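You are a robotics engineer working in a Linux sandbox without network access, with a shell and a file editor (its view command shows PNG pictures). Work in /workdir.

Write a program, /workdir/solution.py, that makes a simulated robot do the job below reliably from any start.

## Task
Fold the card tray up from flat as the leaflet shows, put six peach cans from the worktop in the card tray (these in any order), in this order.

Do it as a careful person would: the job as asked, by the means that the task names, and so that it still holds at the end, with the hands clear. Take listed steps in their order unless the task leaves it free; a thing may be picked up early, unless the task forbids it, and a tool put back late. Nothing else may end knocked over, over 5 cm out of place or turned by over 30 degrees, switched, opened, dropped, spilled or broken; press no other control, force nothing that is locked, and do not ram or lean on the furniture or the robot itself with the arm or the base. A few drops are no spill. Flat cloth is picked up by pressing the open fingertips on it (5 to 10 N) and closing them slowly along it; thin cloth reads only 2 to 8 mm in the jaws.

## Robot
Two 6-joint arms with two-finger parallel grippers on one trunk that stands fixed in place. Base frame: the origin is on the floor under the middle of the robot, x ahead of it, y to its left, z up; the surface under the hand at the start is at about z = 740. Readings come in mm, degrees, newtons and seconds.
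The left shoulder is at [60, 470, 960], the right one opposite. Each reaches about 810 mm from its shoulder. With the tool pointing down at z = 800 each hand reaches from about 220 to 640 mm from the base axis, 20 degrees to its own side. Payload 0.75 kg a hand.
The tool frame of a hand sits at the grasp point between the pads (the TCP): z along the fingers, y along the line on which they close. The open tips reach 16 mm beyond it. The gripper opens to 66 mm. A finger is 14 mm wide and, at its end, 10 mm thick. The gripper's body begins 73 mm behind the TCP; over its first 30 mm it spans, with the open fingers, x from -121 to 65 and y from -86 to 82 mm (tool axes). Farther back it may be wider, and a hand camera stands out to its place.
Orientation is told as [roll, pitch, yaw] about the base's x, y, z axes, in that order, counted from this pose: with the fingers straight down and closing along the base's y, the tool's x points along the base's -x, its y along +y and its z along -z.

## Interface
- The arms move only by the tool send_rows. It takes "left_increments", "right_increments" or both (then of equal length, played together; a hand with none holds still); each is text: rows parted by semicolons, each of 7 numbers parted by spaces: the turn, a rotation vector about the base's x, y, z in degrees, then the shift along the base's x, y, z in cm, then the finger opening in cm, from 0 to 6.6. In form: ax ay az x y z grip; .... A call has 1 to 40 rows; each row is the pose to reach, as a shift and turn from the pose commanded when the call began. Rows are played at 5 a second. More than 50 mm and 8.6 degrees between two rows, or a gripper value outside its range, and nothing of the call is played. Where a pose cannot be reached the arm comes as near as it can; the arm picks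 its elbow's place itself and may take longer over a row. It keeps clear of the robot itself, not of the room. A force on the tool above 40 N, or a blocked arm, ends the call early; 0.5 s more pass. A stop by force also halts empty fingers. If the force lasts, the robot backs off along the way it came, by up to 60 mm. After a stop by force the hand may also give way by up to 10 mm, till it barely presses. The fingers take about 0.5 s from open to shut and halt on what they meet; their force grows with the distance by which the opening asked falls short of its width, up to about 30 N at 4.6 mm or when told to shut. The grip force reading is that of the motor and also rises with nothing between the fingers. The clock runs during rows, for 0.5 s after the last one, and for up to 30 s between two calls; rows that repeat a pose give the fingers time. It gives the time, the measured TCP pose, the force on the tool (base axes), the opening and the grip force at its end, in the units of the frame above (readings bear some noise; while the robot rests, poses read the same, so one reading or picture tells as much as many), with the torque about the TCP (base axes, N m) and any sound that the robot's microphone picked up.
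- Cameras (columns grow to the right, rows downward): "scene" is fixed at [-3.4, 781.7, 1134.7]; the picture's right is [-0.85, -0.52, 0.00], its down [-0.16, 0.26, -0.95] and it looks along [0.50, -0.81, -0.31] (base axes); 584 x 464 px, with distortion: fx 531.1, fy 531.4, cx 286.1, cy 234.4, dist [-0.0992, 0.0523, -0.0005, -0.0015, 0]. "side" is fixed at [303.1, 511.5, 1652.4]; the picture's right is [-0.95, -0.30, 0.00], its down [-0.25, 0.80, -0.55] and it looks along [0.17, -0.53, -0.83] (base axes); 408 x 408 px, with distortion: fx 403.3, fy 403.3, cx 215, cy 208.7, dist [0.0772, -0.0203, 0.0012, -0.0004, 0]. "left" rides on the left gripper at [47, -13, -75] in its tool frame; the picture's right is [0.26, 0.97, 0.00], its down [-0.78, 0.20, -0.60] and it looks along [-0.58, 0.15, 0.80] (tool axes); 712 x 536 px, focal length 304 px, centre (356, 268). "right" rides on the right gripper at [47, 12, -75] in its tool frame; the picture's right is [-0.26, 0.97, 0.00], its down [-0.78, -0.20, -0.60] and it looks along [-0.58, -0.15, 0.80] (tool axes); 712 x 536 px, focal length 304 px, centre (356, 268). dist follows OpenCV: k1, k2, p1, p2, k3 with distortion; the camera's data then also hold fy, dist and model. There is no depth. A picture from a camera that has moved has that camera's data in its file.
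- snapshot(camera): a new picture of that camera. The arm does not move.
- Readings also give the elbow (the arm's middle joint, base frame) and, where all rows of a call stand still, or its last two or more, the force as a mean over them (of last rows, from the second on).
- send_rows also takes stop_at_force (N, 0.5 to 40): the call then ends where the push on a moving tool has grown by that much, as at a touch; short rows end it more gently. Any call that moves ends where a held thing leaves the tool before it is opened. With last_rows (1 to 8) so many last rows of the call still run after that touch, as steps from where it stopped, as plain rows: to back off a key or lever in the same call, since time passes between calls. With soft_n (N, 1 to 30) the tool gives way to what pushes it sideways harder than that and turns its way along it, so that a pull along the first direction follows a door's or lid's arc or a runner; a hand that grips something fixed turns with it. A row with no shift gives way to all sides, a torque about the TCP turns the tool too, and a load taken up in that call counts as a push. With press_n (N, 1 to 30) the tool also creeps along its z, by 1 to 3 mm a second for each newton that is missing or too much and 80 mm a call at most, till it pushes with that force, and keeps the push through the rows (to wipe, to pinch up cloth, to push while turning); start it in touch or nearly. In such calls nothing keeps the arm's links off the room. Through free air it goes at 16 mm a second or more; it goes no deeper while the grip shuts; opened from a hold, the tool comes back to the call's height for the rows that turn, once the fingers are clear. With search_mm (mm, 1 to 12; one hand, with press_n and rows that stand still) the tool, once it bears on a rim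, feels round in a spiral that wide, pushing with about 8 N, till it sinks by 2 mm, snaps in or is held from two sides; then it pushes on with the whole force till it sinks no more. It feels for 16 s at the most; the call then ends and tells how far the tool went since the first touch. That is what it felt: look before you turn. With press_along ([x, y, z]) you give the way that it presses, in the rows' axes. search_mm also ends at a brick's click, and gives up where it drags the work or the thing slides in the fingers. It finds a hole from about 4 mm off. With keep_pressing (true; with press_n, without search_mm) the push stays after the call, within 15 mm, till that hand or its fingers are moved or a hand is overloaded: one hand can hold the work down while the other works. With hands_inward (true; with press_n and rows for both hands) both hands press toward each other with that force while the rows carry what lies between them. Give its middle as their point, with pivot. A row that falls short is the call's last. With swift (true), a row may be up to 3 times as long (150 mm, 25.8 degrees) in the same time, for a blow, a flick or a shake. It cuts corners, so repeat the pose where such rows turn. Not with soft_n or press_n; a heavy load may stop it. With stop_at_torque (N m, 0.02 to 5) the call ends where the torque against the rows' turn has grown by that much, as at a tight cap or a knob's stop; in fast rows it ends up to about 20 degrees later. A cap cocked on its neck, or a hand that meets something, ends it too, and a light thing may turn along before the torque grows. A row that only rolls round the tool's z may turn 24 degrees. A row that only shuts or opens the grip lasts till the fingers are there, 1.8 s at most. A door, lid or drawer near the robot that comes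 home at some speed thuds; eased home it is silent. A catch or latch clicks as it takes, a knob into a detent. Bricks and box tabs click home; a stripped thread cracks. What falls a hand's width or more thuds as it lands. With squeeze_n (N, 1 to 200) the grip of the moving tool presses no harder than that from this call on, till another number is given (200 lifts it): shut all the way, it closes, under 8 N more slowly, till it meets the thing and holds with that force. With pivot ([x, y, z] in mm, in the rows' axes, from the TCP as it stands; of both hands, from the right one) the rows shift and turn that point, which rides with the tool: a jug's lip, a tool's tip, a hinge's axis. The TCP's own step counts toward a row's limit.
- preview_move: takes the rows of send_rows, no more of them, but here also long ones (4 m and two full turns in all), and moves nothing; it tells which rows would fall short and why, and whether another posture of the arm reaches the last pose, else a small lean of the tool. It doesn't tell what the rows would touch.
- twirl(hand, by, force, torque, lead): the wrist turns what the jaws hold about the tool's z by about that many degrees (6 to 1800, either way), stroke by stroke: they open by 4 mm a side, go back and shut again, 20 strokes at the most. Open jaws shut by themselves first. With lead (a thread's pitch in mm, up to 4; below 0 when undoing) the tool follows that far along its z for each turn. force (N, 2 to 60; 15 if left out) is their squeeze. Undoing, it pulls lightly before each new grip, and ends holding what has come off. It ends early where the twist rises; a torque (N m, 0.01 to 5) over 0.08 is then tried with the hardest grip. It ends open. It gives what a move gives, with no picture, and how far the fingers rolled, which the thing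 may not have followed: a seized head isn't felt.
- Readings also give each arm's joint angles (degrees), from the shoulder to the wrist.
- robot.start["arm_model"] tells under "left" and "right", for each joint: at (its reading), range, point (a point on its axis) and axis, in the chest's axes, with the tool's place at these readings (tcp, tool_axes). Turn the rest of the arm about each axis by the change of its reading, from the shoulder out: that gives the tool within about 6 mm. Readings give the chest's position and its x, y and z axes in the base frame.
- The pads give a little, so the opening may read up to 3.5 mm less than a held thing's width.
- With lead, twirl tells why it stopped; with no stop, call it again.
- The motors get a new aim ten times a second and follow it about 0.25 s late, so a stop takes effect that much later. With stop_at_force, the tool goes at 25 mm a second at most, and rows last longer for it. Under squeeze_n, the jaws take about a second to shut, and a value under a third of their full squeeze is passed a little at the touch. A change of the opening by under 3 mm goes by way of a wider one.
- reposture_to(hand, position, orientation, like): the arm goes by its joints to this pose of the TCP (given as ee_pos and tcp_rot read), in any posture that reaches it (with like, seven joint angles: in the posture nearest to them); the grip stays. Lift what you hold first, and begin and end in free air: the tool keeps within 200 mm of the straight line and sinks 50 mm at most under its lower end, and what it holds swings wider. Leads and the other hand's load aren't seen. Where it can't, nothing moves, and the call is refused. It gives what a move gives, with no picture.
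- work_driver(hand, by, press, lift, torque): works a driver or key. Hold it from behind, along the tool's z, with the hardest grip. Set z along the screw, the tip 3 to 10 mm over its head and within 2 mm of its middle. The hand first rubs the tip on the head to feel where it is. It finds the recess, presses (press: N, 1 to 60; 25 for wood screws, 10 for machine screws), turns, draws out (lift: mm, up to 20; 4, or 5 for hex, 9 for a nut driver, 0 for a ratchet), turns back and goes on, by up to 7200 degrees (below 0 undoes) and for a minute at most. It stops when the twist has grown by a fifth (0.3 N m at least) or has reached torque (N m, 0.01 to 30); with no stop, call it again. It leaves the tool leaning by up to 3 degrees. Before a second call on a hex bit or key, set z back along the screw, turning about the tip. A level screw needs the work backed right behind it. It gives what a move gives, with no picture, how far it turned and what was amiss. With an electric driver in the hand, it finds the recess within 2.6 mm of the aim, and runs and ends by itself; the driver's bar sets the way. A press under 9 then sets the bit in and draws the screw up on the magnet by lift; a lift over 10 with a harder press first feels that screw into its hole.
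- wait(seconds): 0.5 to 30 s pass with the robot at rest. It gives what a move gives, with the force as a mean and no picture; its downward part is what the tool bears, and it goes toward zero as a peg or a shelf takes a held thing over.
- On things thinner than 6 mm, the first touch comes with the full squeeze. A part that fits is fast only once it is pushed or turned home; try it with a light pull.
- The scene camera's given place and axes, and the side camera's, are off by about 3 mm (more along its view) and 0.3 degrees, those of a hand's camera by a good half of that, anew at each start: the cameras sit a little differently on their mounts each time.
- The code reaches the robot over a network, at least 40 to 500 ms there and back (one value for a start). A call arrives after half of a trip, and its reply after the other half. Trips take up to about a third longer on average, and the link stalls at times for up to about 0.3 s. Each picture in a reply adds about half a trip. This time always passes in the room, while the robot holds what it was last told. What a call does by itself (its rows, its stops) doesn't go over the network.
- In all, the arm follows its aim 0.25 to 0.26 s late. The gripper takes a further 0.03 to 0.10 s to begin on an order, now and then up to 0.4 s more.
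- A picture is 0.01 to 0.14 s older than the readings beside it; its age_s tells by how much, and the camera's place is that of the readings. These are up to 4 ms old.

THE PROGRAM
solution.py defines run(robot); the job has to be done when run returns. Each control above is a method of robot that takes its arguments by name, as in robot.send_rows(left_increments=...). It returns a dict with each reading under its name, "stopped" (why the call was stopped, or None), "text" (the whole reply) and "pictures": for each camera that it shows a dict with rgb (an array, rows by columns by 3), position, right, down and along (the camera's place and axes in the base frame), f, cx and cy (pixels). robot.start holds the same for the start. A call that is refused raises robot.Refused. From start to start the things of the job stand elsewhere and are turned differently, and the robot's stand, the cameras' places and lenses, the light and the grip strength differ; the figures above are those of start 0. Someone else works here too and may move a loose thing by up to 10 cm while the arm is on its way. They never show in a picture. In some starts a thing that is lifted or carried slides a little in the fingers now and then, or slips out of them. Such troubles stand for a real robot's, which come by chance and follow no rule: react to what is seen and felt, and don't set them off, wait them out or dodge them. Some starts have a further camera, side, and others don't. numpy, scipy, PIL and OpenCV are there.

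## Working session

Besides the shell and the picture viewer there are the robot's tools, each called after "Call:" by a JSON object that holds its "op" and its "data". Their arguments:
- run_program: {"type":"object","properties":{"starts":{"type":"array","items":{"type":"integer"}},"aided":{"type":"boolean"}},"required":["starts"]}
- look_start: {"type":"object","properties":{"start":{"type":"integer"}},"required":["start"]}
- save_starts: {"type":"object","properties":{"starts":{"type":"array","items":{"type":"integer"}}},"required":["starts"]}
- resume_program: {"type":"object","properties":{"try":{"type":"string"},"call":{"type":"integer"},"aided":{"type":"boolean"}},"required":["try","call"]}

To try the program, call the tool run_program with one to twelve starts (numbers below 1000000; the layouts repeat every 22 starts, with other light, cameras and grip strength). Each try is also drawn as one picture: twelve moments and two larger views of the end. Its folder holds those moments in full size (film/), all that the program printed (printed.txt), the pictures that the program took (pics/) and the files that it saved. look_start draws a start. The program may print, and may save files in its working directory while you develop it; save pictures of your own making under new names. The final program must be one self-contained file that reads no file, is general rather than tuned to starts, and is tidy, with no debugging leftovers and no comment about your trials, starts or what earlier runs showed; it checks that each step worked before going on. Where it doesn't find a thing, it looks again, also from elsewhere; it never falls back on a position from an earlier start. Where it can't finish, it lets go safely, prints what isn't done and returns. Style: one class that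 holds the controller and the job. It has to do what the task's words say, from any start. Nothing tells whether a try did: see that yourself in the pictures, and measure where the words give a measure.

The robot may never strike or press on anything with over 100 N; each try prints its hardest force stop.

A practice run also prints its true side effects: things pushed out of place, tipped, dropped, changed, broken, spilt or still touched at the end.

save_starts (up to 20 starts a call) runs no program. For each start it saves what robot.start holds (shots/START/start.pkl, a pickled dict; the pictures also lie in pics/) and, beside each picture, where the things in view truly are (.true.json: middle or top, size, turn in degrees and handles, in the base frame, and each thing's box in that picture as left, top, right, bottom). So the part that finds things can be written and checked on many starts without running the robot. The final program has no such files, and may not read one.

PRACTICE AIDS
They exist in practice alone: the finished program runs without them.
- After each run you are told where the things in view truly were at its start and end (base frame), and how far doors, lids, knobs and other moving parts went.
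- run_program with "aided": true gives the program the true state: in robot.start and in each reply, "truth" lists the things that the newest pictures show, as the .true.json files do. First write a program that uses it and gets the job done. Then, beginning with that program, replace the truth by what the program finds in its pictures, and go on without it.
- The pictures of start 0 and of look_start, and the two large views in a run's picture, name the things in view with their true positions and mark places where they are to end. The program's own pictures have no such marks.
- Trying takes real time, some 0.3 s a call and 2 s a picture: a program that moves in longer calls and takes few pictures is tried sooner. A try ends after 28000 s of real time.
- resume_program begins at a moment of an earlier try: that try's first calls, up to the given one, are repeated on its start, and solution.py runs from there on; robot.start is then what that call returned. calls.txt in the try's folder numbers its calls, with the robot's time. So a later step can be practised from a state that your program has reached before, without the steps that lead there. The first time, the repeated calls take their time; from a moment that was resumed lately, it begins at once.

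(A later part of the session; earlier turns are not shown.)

```bash
cd /workdir; cat src/d_fold.py
```

```text
    # ------------------------------------------------------------------ handling the card

    def spot(self, tip, axes, grip, finger=(0, 0, 0), push=(0, 0, 0), gap=None):
        """The row that brings a fingertip to tip, all in the tray's frame; the height is that of its lowest corner.

        finger points to the finger that is meant, else it is the middle; gap is the opening that card between the
        fingers will leave.
        """
        offset = np.sign(np.round(axes[:, 1] @ finger, 6)) * (grip if gap is None else gap) / 2
        corner = TIP_HALF_WIDTH * abs(axes[2, 0]) + TIP_THICKNESS * abs(axes[2, 1])
        p = np.asarray(tip, float) + [0, 0, corner] - axes @ (TIP + [0, offset, 0])
        return Row(self.on_tray(*p), self.tray_axes() @ axes, grip, self.tray_axes() @ push)

    def nudged(self, row, offset):
        return row._replace(p=row.p + self.tray_axes() @ offset)

    def pressing(self, place, axes, grip, force, finger=(0, 0, 0)):
        """Stops that set fingertips down on the card and press."""
        return [self.spot((*place, CARD + up), axes, grip, finger, (0, 0, -push))
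                for up, push in ((4, 0), (-0.5, 4), (-0.5, force))]

    def approach(self, goals):
        """Bring hands over their work, and look from there whether the card is still in its place."""
        before = self.x[PLACE].copy()
        self.go(goals)
        if not self.locate(*goals) or np.any(np.abs(self.x[PLACE] - before) > [12, 12, 5]):
            raise Interrupted("the tray has moved")

    def end_pinch(self, *hands):
        """Ease the push just ahead of opening, for a finger that is dragged over the card under load jams."""
        eased = {h: self.aim[h]._replace(push=np.array([0, 0, -5.5])) for h in hands}
        self.follow({h: [row, row._replace(grip=66, push=row.push / 2), raised(row, 30)._replace(grip=66)]
                     for h, row in eased.items()}, squeeze_n=200)

    # ------------------------------------------------------------------ making room

    def best_place(self, s=0):
        """Where the card should lie: on the table, in easy reach, and with the cans clear of it and of the hands.

        s names the end that is to be worked on. Returns the place, its worth, and the worth of the present one.
        Points of the table are complex numbers here.
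        """
        places = np.array([self.x[PLACE], *product(range(378, 460, 6), range(-120, 121, 5), range(-15, 16, 5))])
        middles, spins = places[:, 0] + 1j * places[:, 1], np.exp(1j * np.radians(places[:, 2]))
        cans = (np.array([can[0] + 1j * can[1] for can in self.cans]) - middles[:, None]) / spins[:, None]

        def room(points, radius):
            return np.abs(cans[..., None] - points).min((1, 2), initial=999) - radius - CAN_RADIUS

        def room_for_end(end):
            return np.minimum(room([end * 271j], 23), room([-42 + end * 205j], 32))

        rim = place_edges(place_panels(self.x))[0][EDGE_FACE > 0][::4]
        worth = np.minimum(room((rim - self.on_tray(0, 0, 0)) @ self.tray_axes() @ [1, 1j, 0], 0), 14)
        if s:
            worth = np.minimum(worth, room_for_end(s))
        elif min(self.angle("ear", k, end) for k, end in product((1, -1), (1, -1))) < 60:
            worth = np.minimum(worth, room([x + y for x in (115, -115) for y in (170j, -170j)], 35))
            worth += 0.15 * np.clip(np.maximum(room_for_end(1), room_for_end(-1)) - 14, -40, 0)
        stretch = np.max([np.abs(middles + spins * (108 + 160j * SIDE[h]) - shoulder(h) @ [1, 1j, 0]) for h in SIDE], 0)
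        worth -= 0.5 * np.maximum(stretch - (565 if self.angle("wall", 1) < 70 else 585), 0)
        worth -= np.maximum(self.table_edge + 82 - places[:, 0], 0) + 0.3 * np.maximum(396 - places[:, 0], 0)
        worth -= (places[:, 2] / 5) ** 2 + 0.02 * np.abs(middles - middles[0])
        return places[worth.argmax()], worth.max(), worth[0]

    def way_to(self, row, goal):
        """The stops of a hand that goes along with the tray to another place."""
        stops = []
        for x, y, yaw in np.linspace(self.x[PLACE], goal, 9)[1:]:
            spin = turn("z", yaw - self.x[TRAY + 5])
            p = [x, y, self.x[TRAY + 2]] + spin @ (row.p - self.on_tray(0, 0, 0))
            stops.append(row._replace(p=p, axes=spin @ row.axes))
        return stops

    def drag_pressed(self, places, goal):
        """Press on the base at these places, one for each hand named, and move the card; it lags the fingers."""
        def touching(hand, height, force=0):
            axes = turn("z", -SIDE[hand] * 50 - self.x[TRAY + 5]) @ turn("y", -25) @ TOOL_DOWN
            return self.spot((*places[hand], height), axes, 0, push=(0, 0, -force))

        self.approach({h: touching(h, 70)._replace(grip=40) if h in places else self.overview(h, 170) for h in SIDE})
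        self.follow({h: [touching(h, CARD + 4), touching(h, CARD - 0.5, 4), touching(h, CARD - 0.5, 9)]
                     for h in places}, 10)
        ways = {h: self.way_to(touching(h, CARD - 0.5, 9), goal + 0.25 * (goal - self.x[PLACE])) for h in places}
        self.follow({h: [row._replace(push=row.push + 2 * unit(way[-1].p - way[0].p)) for row in way]
                     for h, way in ways.items()}, 6)
        self.note_state('dragged')
        self.follow({h: [way[-1]._replace(push=way[-1].push * t) for t in np.linspace(1, 0, 5)] + [raised(way[-1], 70)]
                     for h, way in ways.items()}, 10)
        self.believe(PLACE, goal, [8, 8, 5])

    def drag_flat(self, goal):
        """Slide the flat blank with one hand, then turn it with both at the corners from which the arms pull."""
        if np.linalg.norm(goal[:2] - self.x[TRAY:TRAY + 2]) > 10:
            s = 1 if goal[1] + self.x[TRAY + 1] > 0 else -1
            self.drag_pressed({HAND[s]: (-30, s * 30)}, np.append(goal[:2], self.x[TRAY + 5]))
        spin = goal[2] - self.x[TRAY + 5]
        if abs(spin) > 4:
            corners = {h: (s * np.sign(spin) * 66, s * 100) for h, s in SIDE.items()}
            self.drag_pressed(corners, self.x[PLACE] + [0, 0, spin])

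    def drag_by_wall(self, goal, k):
        """Take a standing wall between the fingers and move the tray to a place."""
        hand = HAND[1 if goal[1] + self.x[TRAY + 1] > 0 else -1]

        def astride(height, grip):
            return self.spot((k * WALL_X, SIDE[hand] * 40, height), stance(hand, 30, 0, 90), grip)

        self.approach({hand: astride(85, 40)})
        self.follow({hand: [astride(26, 40)]}, 10, hold=1)
        self.follow({hand: [astride(26, 0)]}, hold=6, squeeze_n=12)
        way = self.way_to(astride(27, 0), goal)
        self.follow({hand: way}, hold=1)
        self.note_state('dragged')
        opened = way[-1]._replace(grip=40)
        self.follow({hand: [opened] * 4 + [raised(opened, 60)]}, 12, squeeze_n=200)
        self.believe(PLACE, goal, [6, 6, 3])

    # ------------------------------------------------------------------ folding

    def crack_wall(self, k):
        """Pinch a long wall between its edge and the base with both hands, and bend it up till it keeps some set."""
        inward, start = (-k, 0, 0), max(self.angle("wall", k), 0)
        place = {h: (k * 67.5, s * 92) for h, s in SIDE.items()}
        level = {h: stance(h, 20, k * 2.2, 90) for h in SIDE}

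        def pinch(angle):
            return {h: [self.spot((*place[h], CARD - 0.5), stance(h, 20, -k * angle, 90), 50, inward, (0, 0, -13),
                                  60 - angle / 12)] for h in SIDE}

        self.approach({h: self.spot((*place[h], 35), level[h], 66, inward) for h in SIDE})
        self.follow({h: self.pressing(place[h], level[h], 66, 13, inward) for h in SIDE}, 5)
        self.follow(pinch(-2.2), hold=9, squeeze_n=9)
        self.note_state('shut')
        rest = start
        for angle in (13, 20):
            self.follow(pinch(angle), swing=2)
            self.note_state('pinch')
            if max(map(self.opening, SIDE)) < 52:
                break
            self.call("wait", seconds=10)
            rest = 0.75 * (start + 1.2 * angle + 2) - 9
        self.end_pinch(*SIDE)
        self.expect({("wall", k): (rest, 5)})

    def raise_wall(self, k, hand):
        """Push a long wall far over, so that it springs back to upright; the other hand holds the base down."""
        s, other, outward = SIDE[hand], HAND[-SIDE[hand]], (k, 0, 0)
        axes, holding = stance(hand, 33, k * 8, 90), stance(other, 35, 0, 90)
        y = s * (55 if k > 0 else 18)
        place = (-k * 18, y - s * 38)
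        self.approach({hand: self.spot((k * 138, y, 70), axes, 66, outward),
                       other: self.spot((*place, 70), holding, 66)})
        start = self.angle("wall", k)
        far = 148 + (min(86 - start, 6) if start > 70 else 0)

        def on_arc(angle, load=1.0):
            cos, sin = np.cos(np.radians(angle)), np.sin(np.radians(angle))
            radial, normal = np.array([k * cos, 0, sin]), np.array([-k * sin, 0, cos])
            edge = [k * WALL_X, y, CARD / 2] - CARD / 2 * normal + (WALL_EDGE - WALL_X) * radial
            tip = edge - 11 * (radial if angle > 90 else np.array([0, 0, 1]))
            bending = np.interp(angle - start, [0, 15], [0, np.interp(angle, [30, 90, 130, 150], [5.5, 7, 8, 10])])
            force = bending * normal - np.interp(angle, [30, 80], [5, 0]) * radial
            force[1] -= s * np.interp(angle, [0, 90], [1, 2])
            return self.spot(tip, axes, np.interp(angle, [40, 90], [66, 40]), outward, load * force)

        beside = self.nudged(on_arc(start, 0), [k * 9, 0, 0])
        self.follow({other: self.pressing(place, holding, 34, 14), hand: [raised(beside, 25), beside]})
        braced = self.aim[other]._replace(push=self.tray_axes() @ [min(4 * k, 0), 0, -14])
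        self.follow({other: [braced], hand: [on_arc(start)]}, hold=3)
        self.note_state('braced')
        for low, high in pairwise([start, *(a for a in (50, 90, 130) if a > start + 5), far]):
            self.follow({hand: [on_arc(a) for a in np.linspace(low, high, 6)]})
            self.note_state(f'{high:.0f}')
        self.call("wait", seconds=30)
        self.note_state('held')
        back = [on_arc(a, load) for a, load in ((140, 0.7), (120, 0.4), (100, 0.1), (78, 0))]
        self.follow({hand: back + [self.spot((k * 105, y, 62), axes, 50, outward)]}, 12)
        self.expect({("wall", k): (88, 6), ("ear", k, 1): (-22, 12), ("ear", k, -1): (-22, 12)})

    def turn_ears(self, s):
        """Turn in the ears of one end, far enough to spring back to square; the other hand holds the base down."""
        hand, other = HAND[s], HAND[-s]
        holding, place = stance(other, 30, 0, 90), (0, -s * 35)

        def on_arc(k, angle, load=1.0):
            cos, sin = np.cos(np.radians(angle)), np.sin(np.radians(angle))
            wall = turn("y", -k * self.angle("wall", k))
            along, normal = wall @ [0, s * cos, sin], wall @ [0, -s * sin, cos]
            tip = [k * WALL_X, s * EAR_Y, CARD / 2] + wall @ [k * 28, 0, 0] + 45 * along - 12 * normal
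            force = np.interp(angle, [0, 20, 150], [0, 1.2, 2]) * normal
            return self.spot(tip, stance(hand, np.interp(angle, [70, 130], [7, 15])), 0, push=load * force)

        self.approach({hand: self.spot((0, s * 150, 110), stance(hand, 15), 66),
                       other: self.spot((*place, 75), holding, 50)})
        self.follow({other: self.pressing(place, holding, 50, 12)}, 12)
        for k in (k for k in (1, -1) if self.angle("ear", k, s) < 60):
            start = self.angle("ear", k, s)
            self.go({hand: on_arc(k, start - 18)})
            self.follow({hand: [on_arc(k, a) for a in np.linspace(start, 145, 14)]}, 12)
            self.note_state('ear')
            self.call("wait", seconds=5)
            self.follow({hand: [on_arc(k, a, 0) for a in np.linspace(135, 70, 5)]}, 15)
            self.expect({("ear", k, s): (85, 8), ("wall", k): (self.angle("wall", k) - 1, 3)}, 2, 1)

    def crack_end(self, s):
        """Pinch an end flap between its edge and its outer wall, and bend it up till it keeps some set.

        A light squeeze breaks the top crease before the inner one, which the roll needs.
        """
        hand, inward, place = HAND[s], (0, -s, 0), (0, s * 161)

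        def pinch(angle):
            return self.spot((*place, CARD - 0.5), stance(hand, -angle), 48, inward, (0, 0, -11), 61 - angle / 12)

        self.approach({hand: self.spot((*place, 40), stance(hand, 2.4), 66, inward)})
        self.follow({hand: self.pressing(place, stance(hand, 2.4), 66, 11, inward)}, 5)
        self.follow({hand: [pinch(-2.4)]}, hold=12, squeeze_n=6.5)
        self.note_state('shut')
        for angle in (18, 26):
            self.follow({hand: [pinch(angle)]}, swing=2)
            self.note_state('pinch')
            if self.opening(hand) < 50:
                break
        else:
            self.call("wait", seconds=10)
            self.follow({hand: [pinch(15)]})
            self.cracked.add(s)
            self.believe([FOLD["top", s]], 7, 3)
        self.end_pinch(hand)
        self.expect()

    def hold_for_end(self, s, row):
        """Bring a hand to its work at an end, and hold the base down with the other."""
        other, place = HAND[-s], (0, -s * 40)
        holding = stance(other, 20, 0, 30)
        self.approach({HAND[s]: row, other: self.spot((*place, 75), holding, 30)})
        self.follow({other: self.pressing(place, holding, 0, 12)}, 10)

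    def raise_end(self, s):
        """Lift an end flap by its edge and push it upright; it springs back halfway."""
        hand, outward = HAND[s], (0, s, 0)
        self.hold_for_end(s, self.spot((0, s * 230, 60), stance(hand, 6), 66, outward))
        start, top, inner = self.end_angles(s)

        def on_arc(angle, load=1.0):
            bent = np.interp(angle - start, [0, 13], [0, 9])
            edge, along, into = on_flap(s, angle, top + bent, inner + 0.7 * bent, INNER_EDGE - INNER_Y)
            force = np.interp(angle - start, [0, 13, 90], [0, 1.8, 2.6]) * into
            force -= np.interp(angle, [15, 60], [4, 0]) * along
            axes, grip = stance(hand, np.interp(angle, [10, 60], [6, 28])), np.interp(angle, [30, 70], [66, 40])
            return self.spot((0, edge[1], max(edge[2] - 12, 0.5)), axes, grip, outward, load * force)

        self.follow({hand: [self.nudged(on_arc(start, 0), [0, s * 6, 1.5])]})
        self.cracked.discard(s)
        for low, high in pairwise([start, *np.linspace(start, 90, 4)]):
            self.follow({hand: [on_arc(a) for a in np.linspace(low, high, 6)]})
            self.note_state(f'{high:.0f}')
        self.call("wait", seconds=15)
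        back = [on_arc(a, load) for a, load in ((80, 0.6), (60, 0.2), (40, 0))]
        self.follow({hand: back + [raised(back[-1], 40)]}, 12)
        self.expect_end(s, (51, 12, 1), (6, 5, 2))

    def roll_end(self, s):
        """Roll an end's inner wall over the ears and down, till it lies between the fingers with the outer one."""
        hand, other = HAND[s], HAND[-s]

        def rolling(upright, roll, force, off=0.0):
            bent = min(roll - np.interp(force, [0, 4], [0, 12]) - self.angle("inner", s), 92)
            tip, _, into = on_flap(s, upright, bent, roll - bent, 38)
            tip = tip - off * into + [0, s * np.interp(upright + roll, [150, 190], [TIP_THICKNESS + 2, 0]), 0]
            axes = stance(hand, np.interp(upright + roll, [90, 150, 200, 250], [28, 15, 8, 2]))
            span = END_Y + CARD / 2 - s * tip[1] + np.interp(roll, [80, 100, 125], [14, 8, 0])
            grip = np.interp(upright + roll, [120, 160], [0, 1]) * np.clip(span / axes[1, 1], 0, 66)
            return self.spot(tip, axes, grip, (0, -s, 0), force * into * (roll < 140))

        def shoving(upright):
            cos, sin = np.cos(np.radians(upright)), np.sin(np.radians(upright))
            return self.spot((0, s * (END_Y + 53 * cos + 2), 53 * sin - 16), stance(hand, 25), 44, (0, s, 0))

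        self.hold_for_end(s, self.spot((0, s * 190, 125), stance(hand, 20), 66))
        outer, top, inner = self.end_angles(s)
        if top + inner < 70:
            self.go({hand: rolling(outer, top + inner, 0, 14)}, 135)
            self.follow({hand: [rolling(outer + (90 - outer) * t, top + inner + 25 * t, 4 * t)
                                for t in np.linspace(0, 1, 5)]})
            first_rolls = [roll for roll in (50, 65, 80, 90, 100) if roll > top + inner + 28]
        else:
            self.go({hand: self.nudged(shoving(outer), [0, s * 50, 0])}, 110)
            self.follow({hand: [shoving(a) for a in np.linspace(outer, 90, 5)]})
            first_rolls = []
        self.note_state('up')
        for rolls in filter(None, (first_rolls, (115, 130), (145, 160, 170, 180))):
            self.follow({hand: [rolling(90, roll, 5) for roll in rolls]})
            self.note_state(rolls[-1])
        self.expect_end(s, (90, 90, 60), (5, 5, 20))
        self.go({other: self.overview(other)}, 110)
        self.lock_end(s)

    def lock_end(self, s):
        """Squeeze a rolled end between the fingers and push it down till its two tabs click."""
        hand = HAND[s]

        def astride(height, grip, gap, force=0):
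            return self.spot((0, s * 113, height), stance(hand), grip, (0, s, 0), (0, 0, -force), gap)

        self.clicks = 0
        self.follow({hand: [astride(20, 38, 38), astride(11, 38, 38, 2)]}, 4, hold=3)
        self.note_state('astride')
        self.follow({hand: [astride(11, 0, 14, 2)]}, 4, hold=3)
        self.note_state('squeezed')
        self.follow({hand: [self.aim[hand]]}, hold=4, squeeze_n=13)
        for height, force in ((8, 8), (5, 14), (3, 21)):
            if self.clicks < 2:
                self.follow({hand: [astride(height, 0, 10, force)]}, 4, hold=3)
                self.note_state(force)
        self.follow({hand: [astride(6, 0, 10)]}, 4, hold=2)
        self.follow({hand: [astride(6, 40, 10)] * 4 + [astride(75, 40, 10)]}, 12, squeeze_n=200)
        self.note_state('off')
        self.expect_end(s, (90, 85, 95), (2, 5, 5))
        if self.clicks >= 2:
            self.locked.add(s)
        if self.locate(hand) and self.angle("outer", s) > 80:
            self.seat_end(s)

    def seat_end(self, s):
        """Press on the top of a rolled end: this squares it, and drives home tabs that have not yet clicked."""
        hand = HAND[s]

        def on_top(height, force=0):
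            return self.spot((0, s * 107, height), stance(hand, twist=90), 40, push=(0, 0, -force))

        self.go({hand: on_top(70)}, 90)
        self.follow({hand: [on_top(56, 5), on_top(56, 14)]}, 4, hold=3)
        self.note_state('seated')
        if self.clicks >= 2:
            self.locked.add(s)
        self.follow({hand: [on_top(90)]})
        self.expect_end(s, (90, 90, 90), (2, 3, 3))
```

```bash
cd /workdir; cat src/e_pack.py src/f_job.py; cat tools/dev.py; cat exp/lock.py exp/full.py
```

```text
    # ------------------------------------------------------------------ packing the cans

    def has_can(self, hand):
        return self.taken is not None and self.aim[hand].grip < 20 and self.opening(hand) > 40

    def hand_for(self, point):
        return HAND[1 if point[1] > self.x[TRAY + 1] else -1]

    def free_slots(self, cans):
        return [slot for slot in SLOTS if all(np.linalg.norm((self.on_tray(*slot, 0) - c)[:2]) > 50 for c in cans)]

    def ease(self, hand, row, others, height=CARRY_HEIGHT):
        """How well a hand can come down from a height to a row beside other cans and, outside it, the tray."""
        if not self.in_tray(row.p):
            corner = np.array([WALL_X, END_Y]) - CAN_RADIUS
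            rim = product(np.linspace(-corner[0], corner[0], 5), np.linspace(-corner[1], corner[1], 7))
            others = others + [self.on_tray(x, y, 56 - CAN_HEIGHT) for x, y in rim]
        comfort = min(self.comfort(hand, raised(row, up)) for up in (0, height))
        return min(gap_to_cans(row, others), 1.5 * comfort, 12 + 0.1 * comfort)

    def plan_packing(self, can):
        """The easiest way to take a can to a free slot: worth, hand, slot, headings to pick and to put, and lean."""
        others, hand = [c for c in self.cans if c is not can], self.hand_for(can)
        free, s = self.free_slots(others), SIDE[hand]
        if not free:
            return None
        slot = min(free, key=lambda slot: (slot[1] != 0, -s * slot[1], -slot[0]))

        def best(foot, lean, heading, changes):
            return max((self.ease(hand, round_can(foot, heading + d, lean), others) - 0.02 * abs(d), heading + d)
                       for d in changes)

        plans = []
        for lean in (0, 10, 20, 30, 40, 50):
            pick = best(can, lean, bearing(hand, can), range(-80, 81, 10))
            put = best(self.on_tray(*slot, CARD), lean, self.x[TRAY + 5] - s * 48, s * np.array([0, -8, 8, 96, -84]))
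            plans.append((min(pick[0], put[0]) - 0.03 * lean, hand, slot, pick[1], put[1], lean))
        return max(plans)

    def pick_up(self, hand, row):
        """Close the fingers round a can and lift it."""
        self.follow({hand: [raised(row, 50), row]}, 10, hold=1)
        self.taken = row._replace(grip=0)
        self.follow({hand: [self.taken]}, hold=3, squeeze_n=200)
        self.note_state('grip')
        if not self.has_can(hand):
            raise Interrupted("the fingers missed the can")
        self.carry(hand, self.taken)
        self.note_state('up')

    def carry(self, hand, row):
        """Take a held can to above a row."""
        self.follow({hand: [raised(row, CARRY_HEIGHT)._replace(push=CAN_WEIGHT)]}, 18, 6)
        if not self.has_can(hand):
            raise Interrupted("the can slipped")

    def set_down(self, hand, row):
        """Lower a held can by stages till it stands, and let go; one that stands too early is kept."""
        self.carry(hand, row)
        for up in (72, 36, 18, 9, 0):
            self.follow({hand: [raised(row, up)._replace(push=CAN_WEIGHT * (up > 0))]}, 12, hold=2)
            if self.tool(hand)[0][2] > self.aim[hand].p[2] + 8:
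                break
        self.note_state(f'down {up}')
        if up > 20:
            self.carry(hand, row)
            raise Interrupted("something is in the can's way")
        opened = row._replace(p=np.append(row.p[:2], self.tool(hand)[0][2]), grip=63)
        self.follow({hand: [opened] * 4 + [raised(opened, 70)]}, 12)

    def pack_can(self, can):
        """Put a can in a free slot of the tray, the middle ones first."""
        _, hand, slot, pick, put, lean = self.plan_packing(can)
        self.note(f'plan {hand} {can} {slot} {_:.0f} {pick:.0f} {put:.0f} {lean}')
        other = HAND[-SIDE[hand]]
        self.misses += 1
        self.go({hand: raised(round_can(can, pick, lean), 70), other: self.overview(other, 170)}, 165)
        self.pick_up(hand, round_can(self.find_lid(hand, can), pick, lean))
        yaw = self.x[TRAY + 5]
        self.carry(hand, round_can(self.on_tray(*slot, CARD - 1), put, lean, 0))
        if not self.locate(other):
            raise Interrupted("the tray has moved")
        self.note_state('over')
        self.set_down(hand, round_can(self.on_tray(*slot, CARD - 1), put + self.x[TRAY + 5] - yaw, lean, 0))
        self.expect(shift=1, spin=0.5)
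        self.misses = 0

    def stand_up(self, middle):
        """Pick up a can that lies on its side, turn it upright in the air and set it on a bare spot."""
        hand = self.hand_for(middle)
        other = HAND[-SIDE[hand]]
        self.misses = 0
        above = raised(round_can(middle, bearing(hand, middle), 20), 70)
        self.go({hand: above, other: self.overview(other, 170)}, 165)
        found = self.find_fallen([self.picture(hand)], middle[:2] + square_grid(100, 1.5))
        if found is None:
            raise Interrupted("the can has rolled on")
        middle, heading = found
        axis = turn("z", heading)[:, 0]
        spots = [spot for spot in self.bare_spots if 380 < spot[0] < 600 and 100 < SIDE[hand] * spot[1] < 400]

        def easiest(rows):
            return max(((self.ease(hand, row, self.cans, 170), row) for row in rows), key=lambda plan: plan[0],
                       default=(-99, None))

        plans = []
        for lean in (50, 62, 74):
            pick = easiest(round_can(middle - CAN_HEIGHT / 2 * axis, heading + d, lean - 90, 66, axis)
                           for d in (0, -12, 12))
            put = easiest(round_can(spot, bearing(hand, spot) + d, lean) for spot in spots for d in (-40, 40))
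            plans.append((min(pick[0], put[0]), pick[1], put[1]))
        worth, pick, put = max(plans, key=lambda plan: plan[0])
        self.note(f'stand {[round(p[0]) for p in plans]} {put and put.p}')
        if worth < -8:
            raise Interrupted("no hand can get at the fallen can")
        self.go({hand: raised(pick, 90)}, 165)
        self.pick_up(hand, pick)
        self.go({hand: raised(put, 150)._replace(grip=0)}, 210)
        self.set_down(hand, put._replace(grip=0))

    def put_back(self):
        """Return a can that a hand still holds to where it was taken from."""
        for hand in filter(self.has_can, SIDE):
            self.go({hand: raised(self.taken, CARRY_HEIGHT)}, 190)
            self.set_down(hand, self.taken)

    # ------------------------------------------------------------------ the job

    def viewing(self, hand, x, y, z, lean=0.0, tilt=0.0, twist=0.0):
        """A row for looking: the TCP that far ahead, to the hand's side of the tray, and over the table."""
        p = np.array([x, np.clip(self.x[TRAY + 1], -90, 90) + SIDE[hand] * y, self.x[TRAY + 2] + z])
        return Row(p, stance(hand, lean, tilt, twist), 66, NO_PUSH)

    def overview(self, hand, aside=100):
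        """The row from which the fingers hide nothing of the tray."""
        return self.viewing(hand, np.clip(self.x[TRAY], 340, 450) - 40, aside, 300, 30, 0, -10)

    def look_from(self, *view):
        self.go({h: self.viewing(h, *view) for h in SIDE}, 130)
        return [self.picture(hand) for hand in SIDE]

    def look_for_card(self):
        """Find the card where it should be; failing that anywhere, and from other places. Returns the pictures."""
        for aside, anywhere in ((100, False), (100, True), (220, True), (330, True)):
            self.go({h: self.overview(h, aside) for h in SIDE}, 130)
            if pics := self.locate(*SIDE, anywhere=anywhere):
                return pics
        raise Unfinished("the card is nowhere to be seen")

    def look_for_cans(self, pics):
        """Find all cans; if one is missing or cannot be gripped, look from more places, and for a fallen one."""
        self.fallen = None
        for views in ([(280, 330, 340, 0, 10), (290, 330, 340, 0, -20)],
                      [(400, 240, 320, 0, 0, 20), (450, 380, 320, 0, -10, -20)]):
            pics = pics + [pic for view in views for pic in self.look_from(*view)]
            self.cans = self.find_cans(pics)
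            if len(self.cans) == len(SLOTS) and self.misses < 2:
                return
        self.fallen, self.bare_spots = self.find_fallen(pics[1:]), self.find_bare_spots(pics)
        if self.fallen:
            self.cans = [can for can in self.cans if np.linalg.norm((can - self.fallen[0])[:2]) > 45]

    def set_out(self):
        """Find the blank and the table's edge, and learn from the blank how arms and cameras are off."""
        for hand, s in SIDE.items():
            self.fit_fingers(self.prepare(hand, self.robot.start["pictures"][hand]))
            self.take_up(hand, [290, 260 * s, 1020], [0, 0, 0])
        pics = self.locate(anywhere=True) or self.look_for_card()
        x = np.clip(self.x[TRAY], 380, 450)
        for view in ((x - 70, 130, 240, 10), (x - 70, 130, 140, 6, 0, 20), (x - 20, 150, 110, 27, 0, 90),
                     (x - 60, 130, 100, 17, -6, -10)):
            for pic in self.look_from(*view):
                self.fit_card(pic)
        self.table_edge = self.find_table_edge(pics)

    def survey(self):
        """Look at the whole tray from above, and for the cans if they are due or one has moved."""
        pics = self.look_for_card()
        self.locked = {s for s in self.locked if self.angle("outer", s) > 75}
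        moved = any(all(np.linalg.norm(can - old) > 15 for old in self.cans) for can in self.find_cans(pics))
        if len(self.locked) == 2 or moved or not self.cans:
            self.look_for_cans(pics)

    def due_fold(self):
        """The folding step that is due, with its arguments, and the end that needs room for it.

        That end is 0 where the whole card needs room, and None where the card is best not moved.
        """
        for k in (1, -1):
            ears_in = max(self.angle("ear", k, s) for s in (1, -1)) > 60
            if self.angle("wall", k) < 12:
                return (self.crack_wall, k), 0
            if self.angle("wall", k) < (60 if ears_in else 83):
                return (self.raise_wall, k, HAND[k if self.x[TRAY + 1] > 0 else -k]), 0
        ends = [s for s in (1, -1) if s not in self.locked]
        for s in ends:
            if min(self.angle("ear", k, s) for k in (1, -1)) < 60:
                return (self.turn_ears, s), 0
        s = max(ends, key=lambda s: (self.angle("outer", s) > 15, s in self.cracked, self.best_place(s)[2]))
        if self.angle("outer", s) > 35:
            return (self.roll_end, s), None
        return (self.raise_end if s in self.cracked or sum(self.end_angles(s)) > 15 else self.crack_end, s), s

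    def folding_step(self):
        """The fold that is due, or first a move of the card that makes room for it."""
        step, end = self.due_fold()
        place, worth, now = self.best_place(end or 0)
        self.note(f'place {place} {worth:.0f} {now:.0f} edge {self.table_edge}')
        if end is None or now > 3 or worth < now + 6 or self.drags >= 3:
            self.drags = 0
            return step
        self.drags += 1
        standing = [k for k in (-1, 1) if self.angle("wall", k) > 70]
        return (self.drag_by_wall, place, standing[0]) if standing else (self.drag_flat, place)

    def packing_step(self):
        """The can to handle next, or None when all six stand in the tray."""
        packed = [can for can in self.cans if self.in_tray(can)]
        waiting = [can for can in self.cans if not self.in_tray(can)]
        if len(packed) == len(SLOTS):
            return None
        if self.fallen and (self.tries["stand_up"] < 3 or not waiting):
            return self.stand_up, self.fallen[0]
        if not waiting:
            raise Interrupted(f"only {len(self.cans)} cans were found")
        if len(packed) + len(self.free_slots(packed)) < len(SLOTS):
            waiting = [max(packed, key=lambda can: min(np.linalg.norm(self.on_tray(*p, CARD) - can) for p in SLOTS))]
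        plans = [(min(plan[0], 5), sum(self.hand_for(c) == plan[1] for c in waiting), -can[0], i)
                 for i, can in enumerate(waiting) if (plan := self.plan_packing(can))]
        if not plans:
            raise Unfinished("the cans in the tray leave no room for the next")
        return self.pack_can, waiting[max(plans)[-1]]

    def work(self):
        """Look, do the step that is due, and so on till the job is done."""
        while True:
            try:
                if self.table_edge is None:
                    self.set_out()
                self.put_back()
                self.survey()
                step = self.folding_step() if len(self.locked) < 2 else self.packing_step()
                if step is None:
                    return
                self.note(f'== {step[0].__name__} {step[1:]}')
                self.count_try(step[0].__name__, "it does not take")
                step[0](*step[1:])
            except Interrupted as why:
                self.note(f'INTERRUPTED {why}')
                self.count_try("recover", why)
                self.recover()
                self.expect(shift=6, spin=3)

    def count_try(self, name, trouble):
        self.tries[name] += 1
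        if self.tries[name] > MOST_TRIES:
            raise Unfinished(f"{name} was tried {MOST_TRIES} times: {trouble}")

    def give_up(self, why):
        """Let go safely, take the hands clear and tell what is not done."""
        self.recover()
        with suppress(Interrupted):
            self.put_back()
        if not any(map(self.has_can, SIDE)):
            with suppress(Interrupted):
                self.go({h: self.overview(h, 220) for h in SIDE}, 165)
        missing = len(SLOTS) - sum(bool(self.in_tray(can)) for can in self.cans)
        tray = "folded" if len(self.locked) == 2 else "not fully folded"
        print(f"Not done ({why}): the tray is {tray}, and {missing} of the cans are not in it.")


def run(robot):
    job = TrayJob(robot)
    try:
        job.work()
    except Unfinished as why:
        job.give_up(why)
    else:
        print("Done: the tray is folded and locked, and the six cans stand in it.")


import pickle, os, time, builtins
np.set_printoptions(precision=1, suppress=True, linewidth=200)
def short(name): return name[0][0].upper() + ''.join('+' if s > 0 else '-' for s in name[1:])
def log(*a): builtins.print(*a, file=open('log.txt', 'a'))
I = lambda v: ','.join(f'{a:.0f}' for a in v)
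class Dev(TrayJob):
    def __init__(s, robot, state=None):
        s.n = 0; s.truth = {}; s.flip = None; s.fresh = set(); s.shown = {}; s.moved = list(SIDE); s.raw = []; s.cans_true = []
        TrayJob.__init__(s, robot) if not state else None
        if state:
            s.__dict__.update(pickle.load(open(state, 'rb'))); s.robot = robot
            if 'left_ee_pos' in robot.start:
                d = max(np.linalg.norm(np.subtract(robot.start[h + '_ee_pos'], s.reading[h + '_ee_pos'])) for h in SIDE)
                if d > 2: print('REPLAY DIVERGED', d)
                s.reading = robot.start
            s.aim = {h: Row(*a) for h, a in s.aim.items()}; s.taken = s.taken and Row(*s.taken)
        s.has_side = 'side' in robot.start['pictures'] if not state else s.has_side
        s.take(robot.start)
    def note(s, t): log(s.n, t)
    def tip(s, h):
        p, a = s.tool(h); return s.tray_axes().T @ (p + a @ TIP - s.on_tray(0, 0, 0))
    def take(s, r):
        T = r.get('truth') or []
        if r.get('pictures'): s.fresh = set()
        sg = lambda k: s.flip * (1 if k in ('left', 'back') else -1)
        for t in T:
            if t['name'] == 'card tray':
                s.truth['tray'] = t
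                if s.flip is None: s.flip = 1 if t['yaw'] < 0 else -1
        if s.flip is None: return
        for t in T:
            w = t['name'].split()[2:]
            if 'now' in t and t['name'].startswith('card'):
                k = ('wall', sg(w[0])) if len(w) == 2 else ('ear', sg(w[1]), sg(w[0])) if w[2] == 'ear' else ('top' if w[2] == 'top' else w[1], sg(w[0]))
                s.truth[k] = t['now']; s.fresh.add(k)
        if T: s.raw = T; s.cans_true = [t for t in T if t['name'] == 'peach can']
        s.all_cans = list({tuple(t['centre']): t for t in getattr(s, 'all_cans', []) + (s.cans_true if r.get('pictures') else [])}.values())
    def call(s, control, **a):
        r = TrayJob.call(s, control, **a); s.n += 1; s.take(r)
        odd = [l for l in r['text'].split('\n') if not l.startswith(('time', 'left_', 'right_', 'chest', 'stops so', 'left joints', 'right joints', 'taken'))]
        if odd and control != 'preview_move': log('  !!', s.n, odd)
        return r
    def picture(s, name):
        pic = TrayJob.picture(s, name); d = {k: v for k, v in pic.items() if k not in ('red', 'light', 'colour', 'kind', 'rgb')}
        pickle.dump(dict(pic=d, jpg=cv2.imencode('.png', pic['rgb'])[1], x=s.x.copy(), cov=s.cov.astype(np.float32), mount=s.mount, truth=dict(s.truth), raw=s.raw, fresh=set(s.fresh), flip=s.flip,
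                         rd={k: v for k, v in s.reading.items() if k not in ('pictures', 'truth')}), open(f'snap{s.n:03d}_{name}.pkl', 'wb'))
        return pic
    def snap(s, *names):
        for n in names: s.picture(n)
    def save(s, tag=''):
        d = {k: v for k, v in s.__dict__.items() if k != 'robot'}; d['reading'] = {k: v for k, v in s.reading.items() if k != 'pictures'}
        d['aim'] = {h: tuple(a) for h, a in s.aim.items()}; d['taken'] = s.taken and tuple(s.taken); d.pop('last', 0)
        pickle.dump(d, open(f'state{s.n}.pkl', 'wb')); log('STATE', s.n, tag)
    def true_tray(s):
        t = s.truth.get('tray'); return np.array([*t['centre'], wrap(t['yaw'] + 90 * s.flip)]) if t else np.zeros(4)
    def compare(s, tag=''):
        t = s.true_tray(); e = s.x[[TRAY, TRAY + 1, TRAY + 2, TRAY + 5]]
        log(s.n, tag, 'at', I(e[[0, 1, 3]]), 'err', e - t + [0, 0, 1, 0], ' '.join(f"{short(k)}{s.x[i]:.0f}" + (f"/{s.truth[k]:.0f}" if k in s.fresh else '') for k, i in FOLD.items() if abs(s.x[i]) >= 1.5 or k in s.fresh and abs(s.truth[k]) > 1.5))
    def note_state(s, tag):
        if TRACE: s.snap('side' if s.has_side else 'scene')
        t = s.true_tray(); new = [k for k in FOLD if TRACE and k in s.fresh and abs(s.truth[k] - s.shown.get(k, 0)) >= 1.5]
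        s.shown.update({k: s.truth[k] for k in new})
        log('  ', s.n, tag, *[f"{h[0]}({I(s.tip(h))}) lag({I(s.tray_axes().T @ (s.aim[h].p - s.tool(h)[0]))}) F{np.linalg.norm(s.reading[h + '_wrist_force']):.0f} g{s.reading[h + '_grip_width']:.0f}" for h in s.moved],
            *(['|', I(t[[0, 1, 3]]), f"t{s.truth['tray'].get('tilt')}" * bool(s.truth['tray'].get('tilt')), ' '.join(f"{short(k)}{s.truth[k]:.0f}" for k in new)] if TRACE and 'tray' in s.truth else []))
    def locate(s, *names, **o):
        d = TrayJob.locate(s, *names, **o); s.compare(f'look {bool(d)}'); return d
    def look_for_cans(s, pics):
        TrayJob.look_for_cans(s, pics); T = np.array([t['centre'] for t in s.all_cans] or [[0, 0, 0]])
        log(s.n, 'cans', *[I(c[:2]) + '(' + I((c - T[np.linalg.norm(T - c, axis=1).argmin()])[:2]) + ')' for c in s.cans], *[f"| odd {t['centre']} tilt {t.get('tilt')}" for t in s.all_cans if t.get('tilt')])
    def survey(s):
        s.all_cans = []
        TrayJob.survey(s); s.save()
    def play(s, paths, **o):
        g = s.least_gap(paths); s.moved = list(paths)
        if g < 8: log(f'  ?? {s.n} hand gap {g:.0f}')
        return TrayJob.play(s, paths, **o)
TRACE = True
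def guarded(f):
    def run(robot):
        import traceback
        try: f(robot)
        except Exception: log(traceback.format_exc()); print('CRASH')
    return run
def tab_of(b, s):
    o, t, i = [b.truth[p, s] for p in END_PARTS]; w = lambda a: np.array([np.cos(np.radians(a)), np.sin(np.radians(a))])
    p = np.array([113.3, 1.5]) + 53.3 * w(o) + 6.7 * w(o + t) + 54 * w(o + t + i); return f'tab {p[0] - 106.6:.1f}/{3 - p[1]:.2f}'
SQ,Z0=13,20
class X(Dev):
    def lock_end(self,s):
        hand=HAND[s]
        def astride(height, grip, gap, force=0):
            return self.spot((0, s * 113, height), stance(hand), grip, (0, s, 0), (0, 0, -force), gap)
        def say(t): self.note_state(t); log('        ',tab_of(self,s))
        self.follow({hand: [astride(24, 38, 38), astride(Z0, 38, 38)]}, 4, hold=3); say('astride')
        self.follow({hand: [astride(Z0, 0, 14)]}, 4, hold=3); say('squeezed')
        self.follow({hand: [self.aim[hand]]}, hold=4, squeeze_n=SQ); say('eased')
        rows=[astride(z,0,10,f) for z,f in zip(np.linspace(Z0,3,40),np.interp(range(40),[0,12,39],[0,9.9,9.9]))]
        for i in range(0,40,5):
            self.play({hand:rows[i:i+5]}); say(i)
        self.follow({hand: [astride(6, 0, 10)]}, 4, hold=2)
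        self.follow({hand: [astride(6, 66, 10)] * 4 + [astride(75, 66, 10)]}, 12, squeeze_n=200); say('off')
@guarded
def run(robot):
    b=X(robot,'/workdir/runs/061_start118/state344.pkl'); b.roll_end(1)
@guarded
def run(robot):
    b=Dev(robot)
    try: b.work()
    except Unfinished as u: b.give_up(u)
    print(dict(b.tries))
```

```bash
cd /workdir; mkdir -p old/ctx8; cp src/*.py old/ctx8/; cat tools/t_pick.py | head -40; cat tools/t_tab.py; cat tools/shift.py; cat tools/ev.sh; cat tools/L.py; ls runs | tail -30
```

```text
from L import *
import re
for r in sorted(sum((glob.glob(f'/workdir/runs/{p}*') for p in sys.argv[1:]),[])):
    T=open(r+'/log.txt').read(); out=[]
    for m in re.finditer(r'^(\d+) plan (\w+) \[([^\]]*)\] \(.*\) \S+ (\S+) \S+ (\d+)\n +(\d+) grip',T,re.M):
        n=int(m[1]); h=m[2]; foot=np.array(m[3].split(),float); hd=float(m[4]); lean=float(m[5])
        f=[f for f in snaps(os.path.basename(r)) if n<num(f)<int(m[6]) and h in f][-1]; pic,d=load(f); j=job(d)
        off=square_grid(60,1.); lid,_=j.can_map([pic],foot[:2]+off); lid[np.linalg.norm(off,axis=2)>22]=0
        p=foot[:2]+off[np.unravel_index(lid.argmax(),lid.shape)]
        t=min((np.array(t['centre'][:2]) for t in d['raw'] if t['name']=='peach can'),key=lambda c:np.linalg.norm(c-p))
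        side=turn('z',hd)[:2,1]
        g=pickle.load(open(glob.glob(f'{r}/snap{int(m[6]):03d}_*')[0],'rb')); k=job(g); tp=k.tool(h)[0]; want=round_can(np.append(p,foot[2]),hd,lean).p
        t2=[np.array(t['centre'][:2]) for t in g['raw'] if t['name']=='peach can']; t2=min(t2,key=lambda c:np.linalg.norm(c-t)) if t2 else t*np.nan
        out.append(f'{h[0]} see{(p-t)@side:+.0f} arm{(tp-want)[:2]@side:+.0f} shove{(t2-t)@side:+.0f}' if np.linalg.norm(t2-t)<80 else f'{h[0]} see{(p-t)@side:+.0f} arm{(tp-want)[:2]@side:+.0f} ?')
    print(r[-3:],' | '.join(out))
from L import *
import re
def tab(o,t,i):
    w=lambda a:np.array([np.cos(np.radians(a)),np.sin(np.radians(a))])
    return np.array([113.3,1.5])+53.3*w(o)+6.7*w(o+t)+54*w(o+t+i)
for r in sorted(sum((glob.glob(f'/workdir/runs/{p}*') for p in sys.argv[1:]),[])):
    s=None; out=''; cnt=0
    for l in open(r+'/log.txt'):
        m=re.search(r'== roll_end \((-?1)',l)
        if m:
            if out: print(out)
            cnt+=1
            if cnt>3: out=''; break
            s=int(m[1]); out=f'{r[-3:]}{s:+d}'
        if 'heard' in l and out: out+=' CLICK'
        m=re.match(r' +(\d+) (squeezed|8|14|21|off|seated|lock\S*) [lr]\((\S+)\).* g(\d+)',l)
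        if m and out:
            d=pickle.load(open(glob.glob(f'{r}/snap{int(m[1]):03d}_*')[0],'rb')); k=[(p,s) for p in END_PARTS]
            if all(q in d['fresh'] for q in k):
                p=tab(*[d['truth'][q] for q in k]); out+=f' {m[2][:3]}:{p[0]-106.6:.1f}/{3-p[1]:.1f}@{m[3].split(",")[2]}'
            else: out+=f' {m[2][:3]}:?'
    if out: print(out)
import sys,glob,re,numpy as np
from collections import defaultdict
for pre in sys.argv[1:]:
    D=defaultdict(list)
    for f in sorted(glob.glob(f'/workdir/runs/{pre}*/log.txt')):
        step=None; last=None; bad=False; prev=None
        for l in open(f):
            m=re.search(r'look .*at (\S+) err \[([^\]]*)\]',l)
            if m:
                e=[float(v) for v in m[2].split()]; last=np.array([float(v) for v in m[1].split(',')])-[e[0],e[1],e[3]]
            if 'INTERR' in l: bad=True
            m=re.search(r'== (\w+) (\(-?1)?',l)
            if m:
                if step: D[step].append(f'{np.linalg.norm((last-prev)[:2]):.0f}'+'!'*bad)
                step=m[1]+(m[2] or '' if 'crack_wall' in m[1] else ''); prev=last; bad=False
    for k,v in D.items():
        if k[:4] not in('drag','pack','stan'): print(pre,k,' '.join(v[:40]))
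#!/bin/bash
# events of a batch
for d in /workdir/runs/$1*; do echo "--- $(basename $d)"; awk '/ == /{step=$0} /INTERRUPTED|Traceback|Error|odd|thud/{print substr(step,1,50) " -> " substr($0,1,95)}' $d/log.txt; done
import sys,glob,pickle,os; sys.path.insert(0,'/workdir/tools')
from alldev import *
def rundir(r): return sorted(glob.glob('/workdir/runs/*'))[-1] if r=='L' else sorted(glob.glob(f'/workdir/runs/{r}*'))[-1] if '_' not in r else f'/workdir/runs/{r}'
def num(f): return int(os.path.basename(f)[4:].split('_')[0])
def snaps(r): return sorted(glob.glob(rundir(r)+'/snap*.pkl'),key=num)
def rgb(d): return d['pic']['rgb'] if 'rgb' in d['pic'] else cv2.imdecode(d['jpg'],1)
def job(d):
    j=Dev.__new__(Dev); keep=np.arange(len(d['x'])); keep=np.delete(keep,range(40,46)) if len(keep)>FOLDS+len(FOLD) else keep; j.x=d['x'][keep]; j.cov=d['cov'].astype(float)[np.ix_(keep,keep)]; j.mount=d['mount']; j.reading=d['rd']; j.truth=d['truth']; j.fresh=d['fresh']; j.flip=d.get('flip',1); j.n=0; return j
def load(f):
    d=pickle.load(open(f,'rb')); j=job(d); p=dict(d['pic'],rgb=rgb(d)); return j.prepare(p['name'],p),d
def bright(im): return (255*(im[...,::-1]/255.)**.65).astype(np.uint8).copy()
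def sheet(ims,cols):
    ims=list(ims)
    while len(ims)%cols: ims.append(ims[0]*0)
    cv2.imwrite('/workdir/v/a.png',np.vstack([np.hstack(ims[i:i+cols]) for i in range(0,len(ims),cols)]))
054_start100
054_start104
055_start100
055_start104
055_start107
056_start101
056_start102
056_start103
056_start105
056_start106
056_start108
056_start109
056_start110
056_start111
056_start112
057_start101
057_start106
058_start101
059_start113
060_start101
060_start104
061_start114
061_start115
061_start116
061_start117
061_start118
061_start119
061_start120
061_start121
062_start118
```

```bash
cd /workdir/tools; python t_tab.py 061 059; grep -A8 -m1 ' astride' ../runs/061_start118/log.txt | cut -c1-150;  grep -A8 -m1 ' astride' ../runs/061_start117/log.txt | cut -c1-150
```

```text
113-1 squ:0.4/-0.1@6 8:0.5/0.1@3 14:0.5/0.2@3 21:0.5/0.2@3 off:-1.1/-0.2@75 sea:-1.1/-0.1@58
113-1 squ:0.5/0.0@9 CLICK 8:0.5/1.0@6 off:-0.7/1.0@75 sea:-0.8/2.2@56
113+1 squ:0.5/0.0@11 8:0.4/0.2@4 14:0.5/0.7@3 21:0.4/0.8@3 off:-0.8/0.7@76 CLICK sea:-0.7/2.0@56
114-1 squ:0.5/-0.0@8 CLICK 8:0.5/1.0@5 off:-0.7/0.9@76 sea:-0.7/2.1@56
115+1 squ:0.5/0.0@11 8:0.4/0.1@3 14:0.5/0.3@3 21:0.4/0.4@3 off:-0.8/0.5@77 CLICK sea:-0.7/2.1@56
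115-1 squ:0.5/0.0@7 8:0.4/1.0@3 14:0.4/1.0@3 21:0.5/1.0@3 off:-0.7/0.9@74 sea:-0.8/2.0@56
115-1 squ:0.5/2.0@8 8:0.5/2.0@8 14:0.5/2.0@8 21:0.5/2.0@3 off:-0.8/1.9@76 sea:-0.7/2.2@56
116-1 squ:0.6/0.0@7 8:0.5/0.6@4 CLICK 14:0.5/1.0@3 off:-0.7/1.0@75 sea:-0.7/2.1@56
116+1 squ:0.5/0.0@8 8:0.5/1.0@6 CLICK 14:0.5/1.0@5 off:-0.7/0.9@74 sea:-0.7/2.0@57
117-1 squ:0.5/-0.1@9 8:0.5/0.0@4 14:0.5/0.7@3 21:0.5/0.8@3 off:-0.8/0.7@76 CLICK sea:-0.7/2.0@57
117+1 squ:0.5/-0.0@7 8:0.5/0.1@3 14:0.4/0.1@3 21:0.5/0.2@3 off:-0.8/0.2@74 CLICK sea:-0.8/2.0@56
118-1 squ:0.5/0.0@9 8:0.4/0.2@4 14:0.4/0.4@3 21:0.5/0.5@3 off:-0.7/0.4@76 CLICK sea:-0.7/2.0@57
118+1 squ:0.4/-0.1@6 8:0.5/-0.0@3 14:0.5/0.0@3 21:0.4/0.1@3 off:-31.4/-17.4@75 sea:-15.8/-56.1@36
118+1
119+1 squ:0.5/0.0@8 8:0.5/0.5@6 CLICK 14:0.5/1.1@5 off:-0.7/1.0@75 sea:-0.7/2.1@56
119-1 squ:0.5/-0.0@9 8:0.5/0.6@8 CLICK 14:0.5/1.1@6 off:-0.8/1.0@75 sea:-0.7/2.0@57
120-1 squ:0.5/0.0@8 8:0.5/0.1@4 14:0.5/0.6@3 21:0.4/0.7@3 off:-0.7/0.6@76 CLICK sea:-0.7/2.0@56
120+1 squ:0.5/-0.1@6 CLICK 8:0.5/1.0@4 off:-0.7/0.9@75 sea:-0.7/2.1@56
121-1 squ:0.4/0.1@7 8:0.5/0.2@4 14:0.4/0.7@3 21:0.5/0.9@3 off:-0.7/0.8@75 CLICK sea:-0.8/2.3@56
121+1 squ:0.5/0.0@8 CLICK 8:0.5/1.0@5 off:-0.7/0.9@75 sea:-0.8/2.1@57
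   273 astride r(-2,-95,7) lag(2,1,4) F3 g36 | 413,-3,0  T-89 I-61
   275 squeezed r(-1,-107,9) lag(1,1,2) F9 g8 | 414,-3,0  E++87 O-90 T-71 I-109
   278 8 r(-3,-110,4) lag(3,2,4) F11 g9 | 412,-6,0  
   280 14 r(-3,-110,3) lag(3,2,2) F21 g9 | 412,-6,0  T-74 I-106
   282 21 r(-2,-110,3) lag(2,2,-0) F29 g9 | 412,-6,0  
   285 off r(0,-108,76) lag(-0,0,-1) F3 g40 | 415,-5,0  I-104
287 look True at 415,-3,0 err [-0.1  1.6 -0.2  0.2] W+89/88 W-84/88 E++89/87 E-+86 E+-86/90 E--88/90 O-91/90 T-85/75 I-95/104
  !! 289 ['heard: click, click']
   290 seated r(-0,-108,57) lag(0,1,-1) F21 g40 | 415,-5,0  T-88 I-91
   258 astride r(-2,-96,9) lag(2,2,2) F2 g39 | 410,29,3  T-91 I-55
   260 squeezed r(-2,-108,9) lag(2,2,2) F10 g9 | 409,31,3 t1 O-90 T-70 I-110
   263 8 r(-4,-110,4) lag(3,2,4) F10 g9 | 408,28,3  
   265 14 r(-3,-110,3) lag(3,2,2) F21 g9 | 408,28,3  T-77 I-104
   267 21 r(-3,-110,3) lag(3,2,-0) F27 g9 | 408,28,3  
   270 off r(1,-109,76) lag(-1,1,-1) F4 g40 | 413,30,3  I-102
272 look True at 407,34,4 err [-5.6  4.2  0.2  1. ] W+89/88 W-84/86 E++88/86 E-+85 E+-86/90 E--87/90 O-88/90 T-85/77 I-95/102
  !! 274 ['heard: click, click']
   275 seated r(-0,-109,57) lag(0,2,-1) F20 g40 | 413,30,3  T-88 I-91
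```

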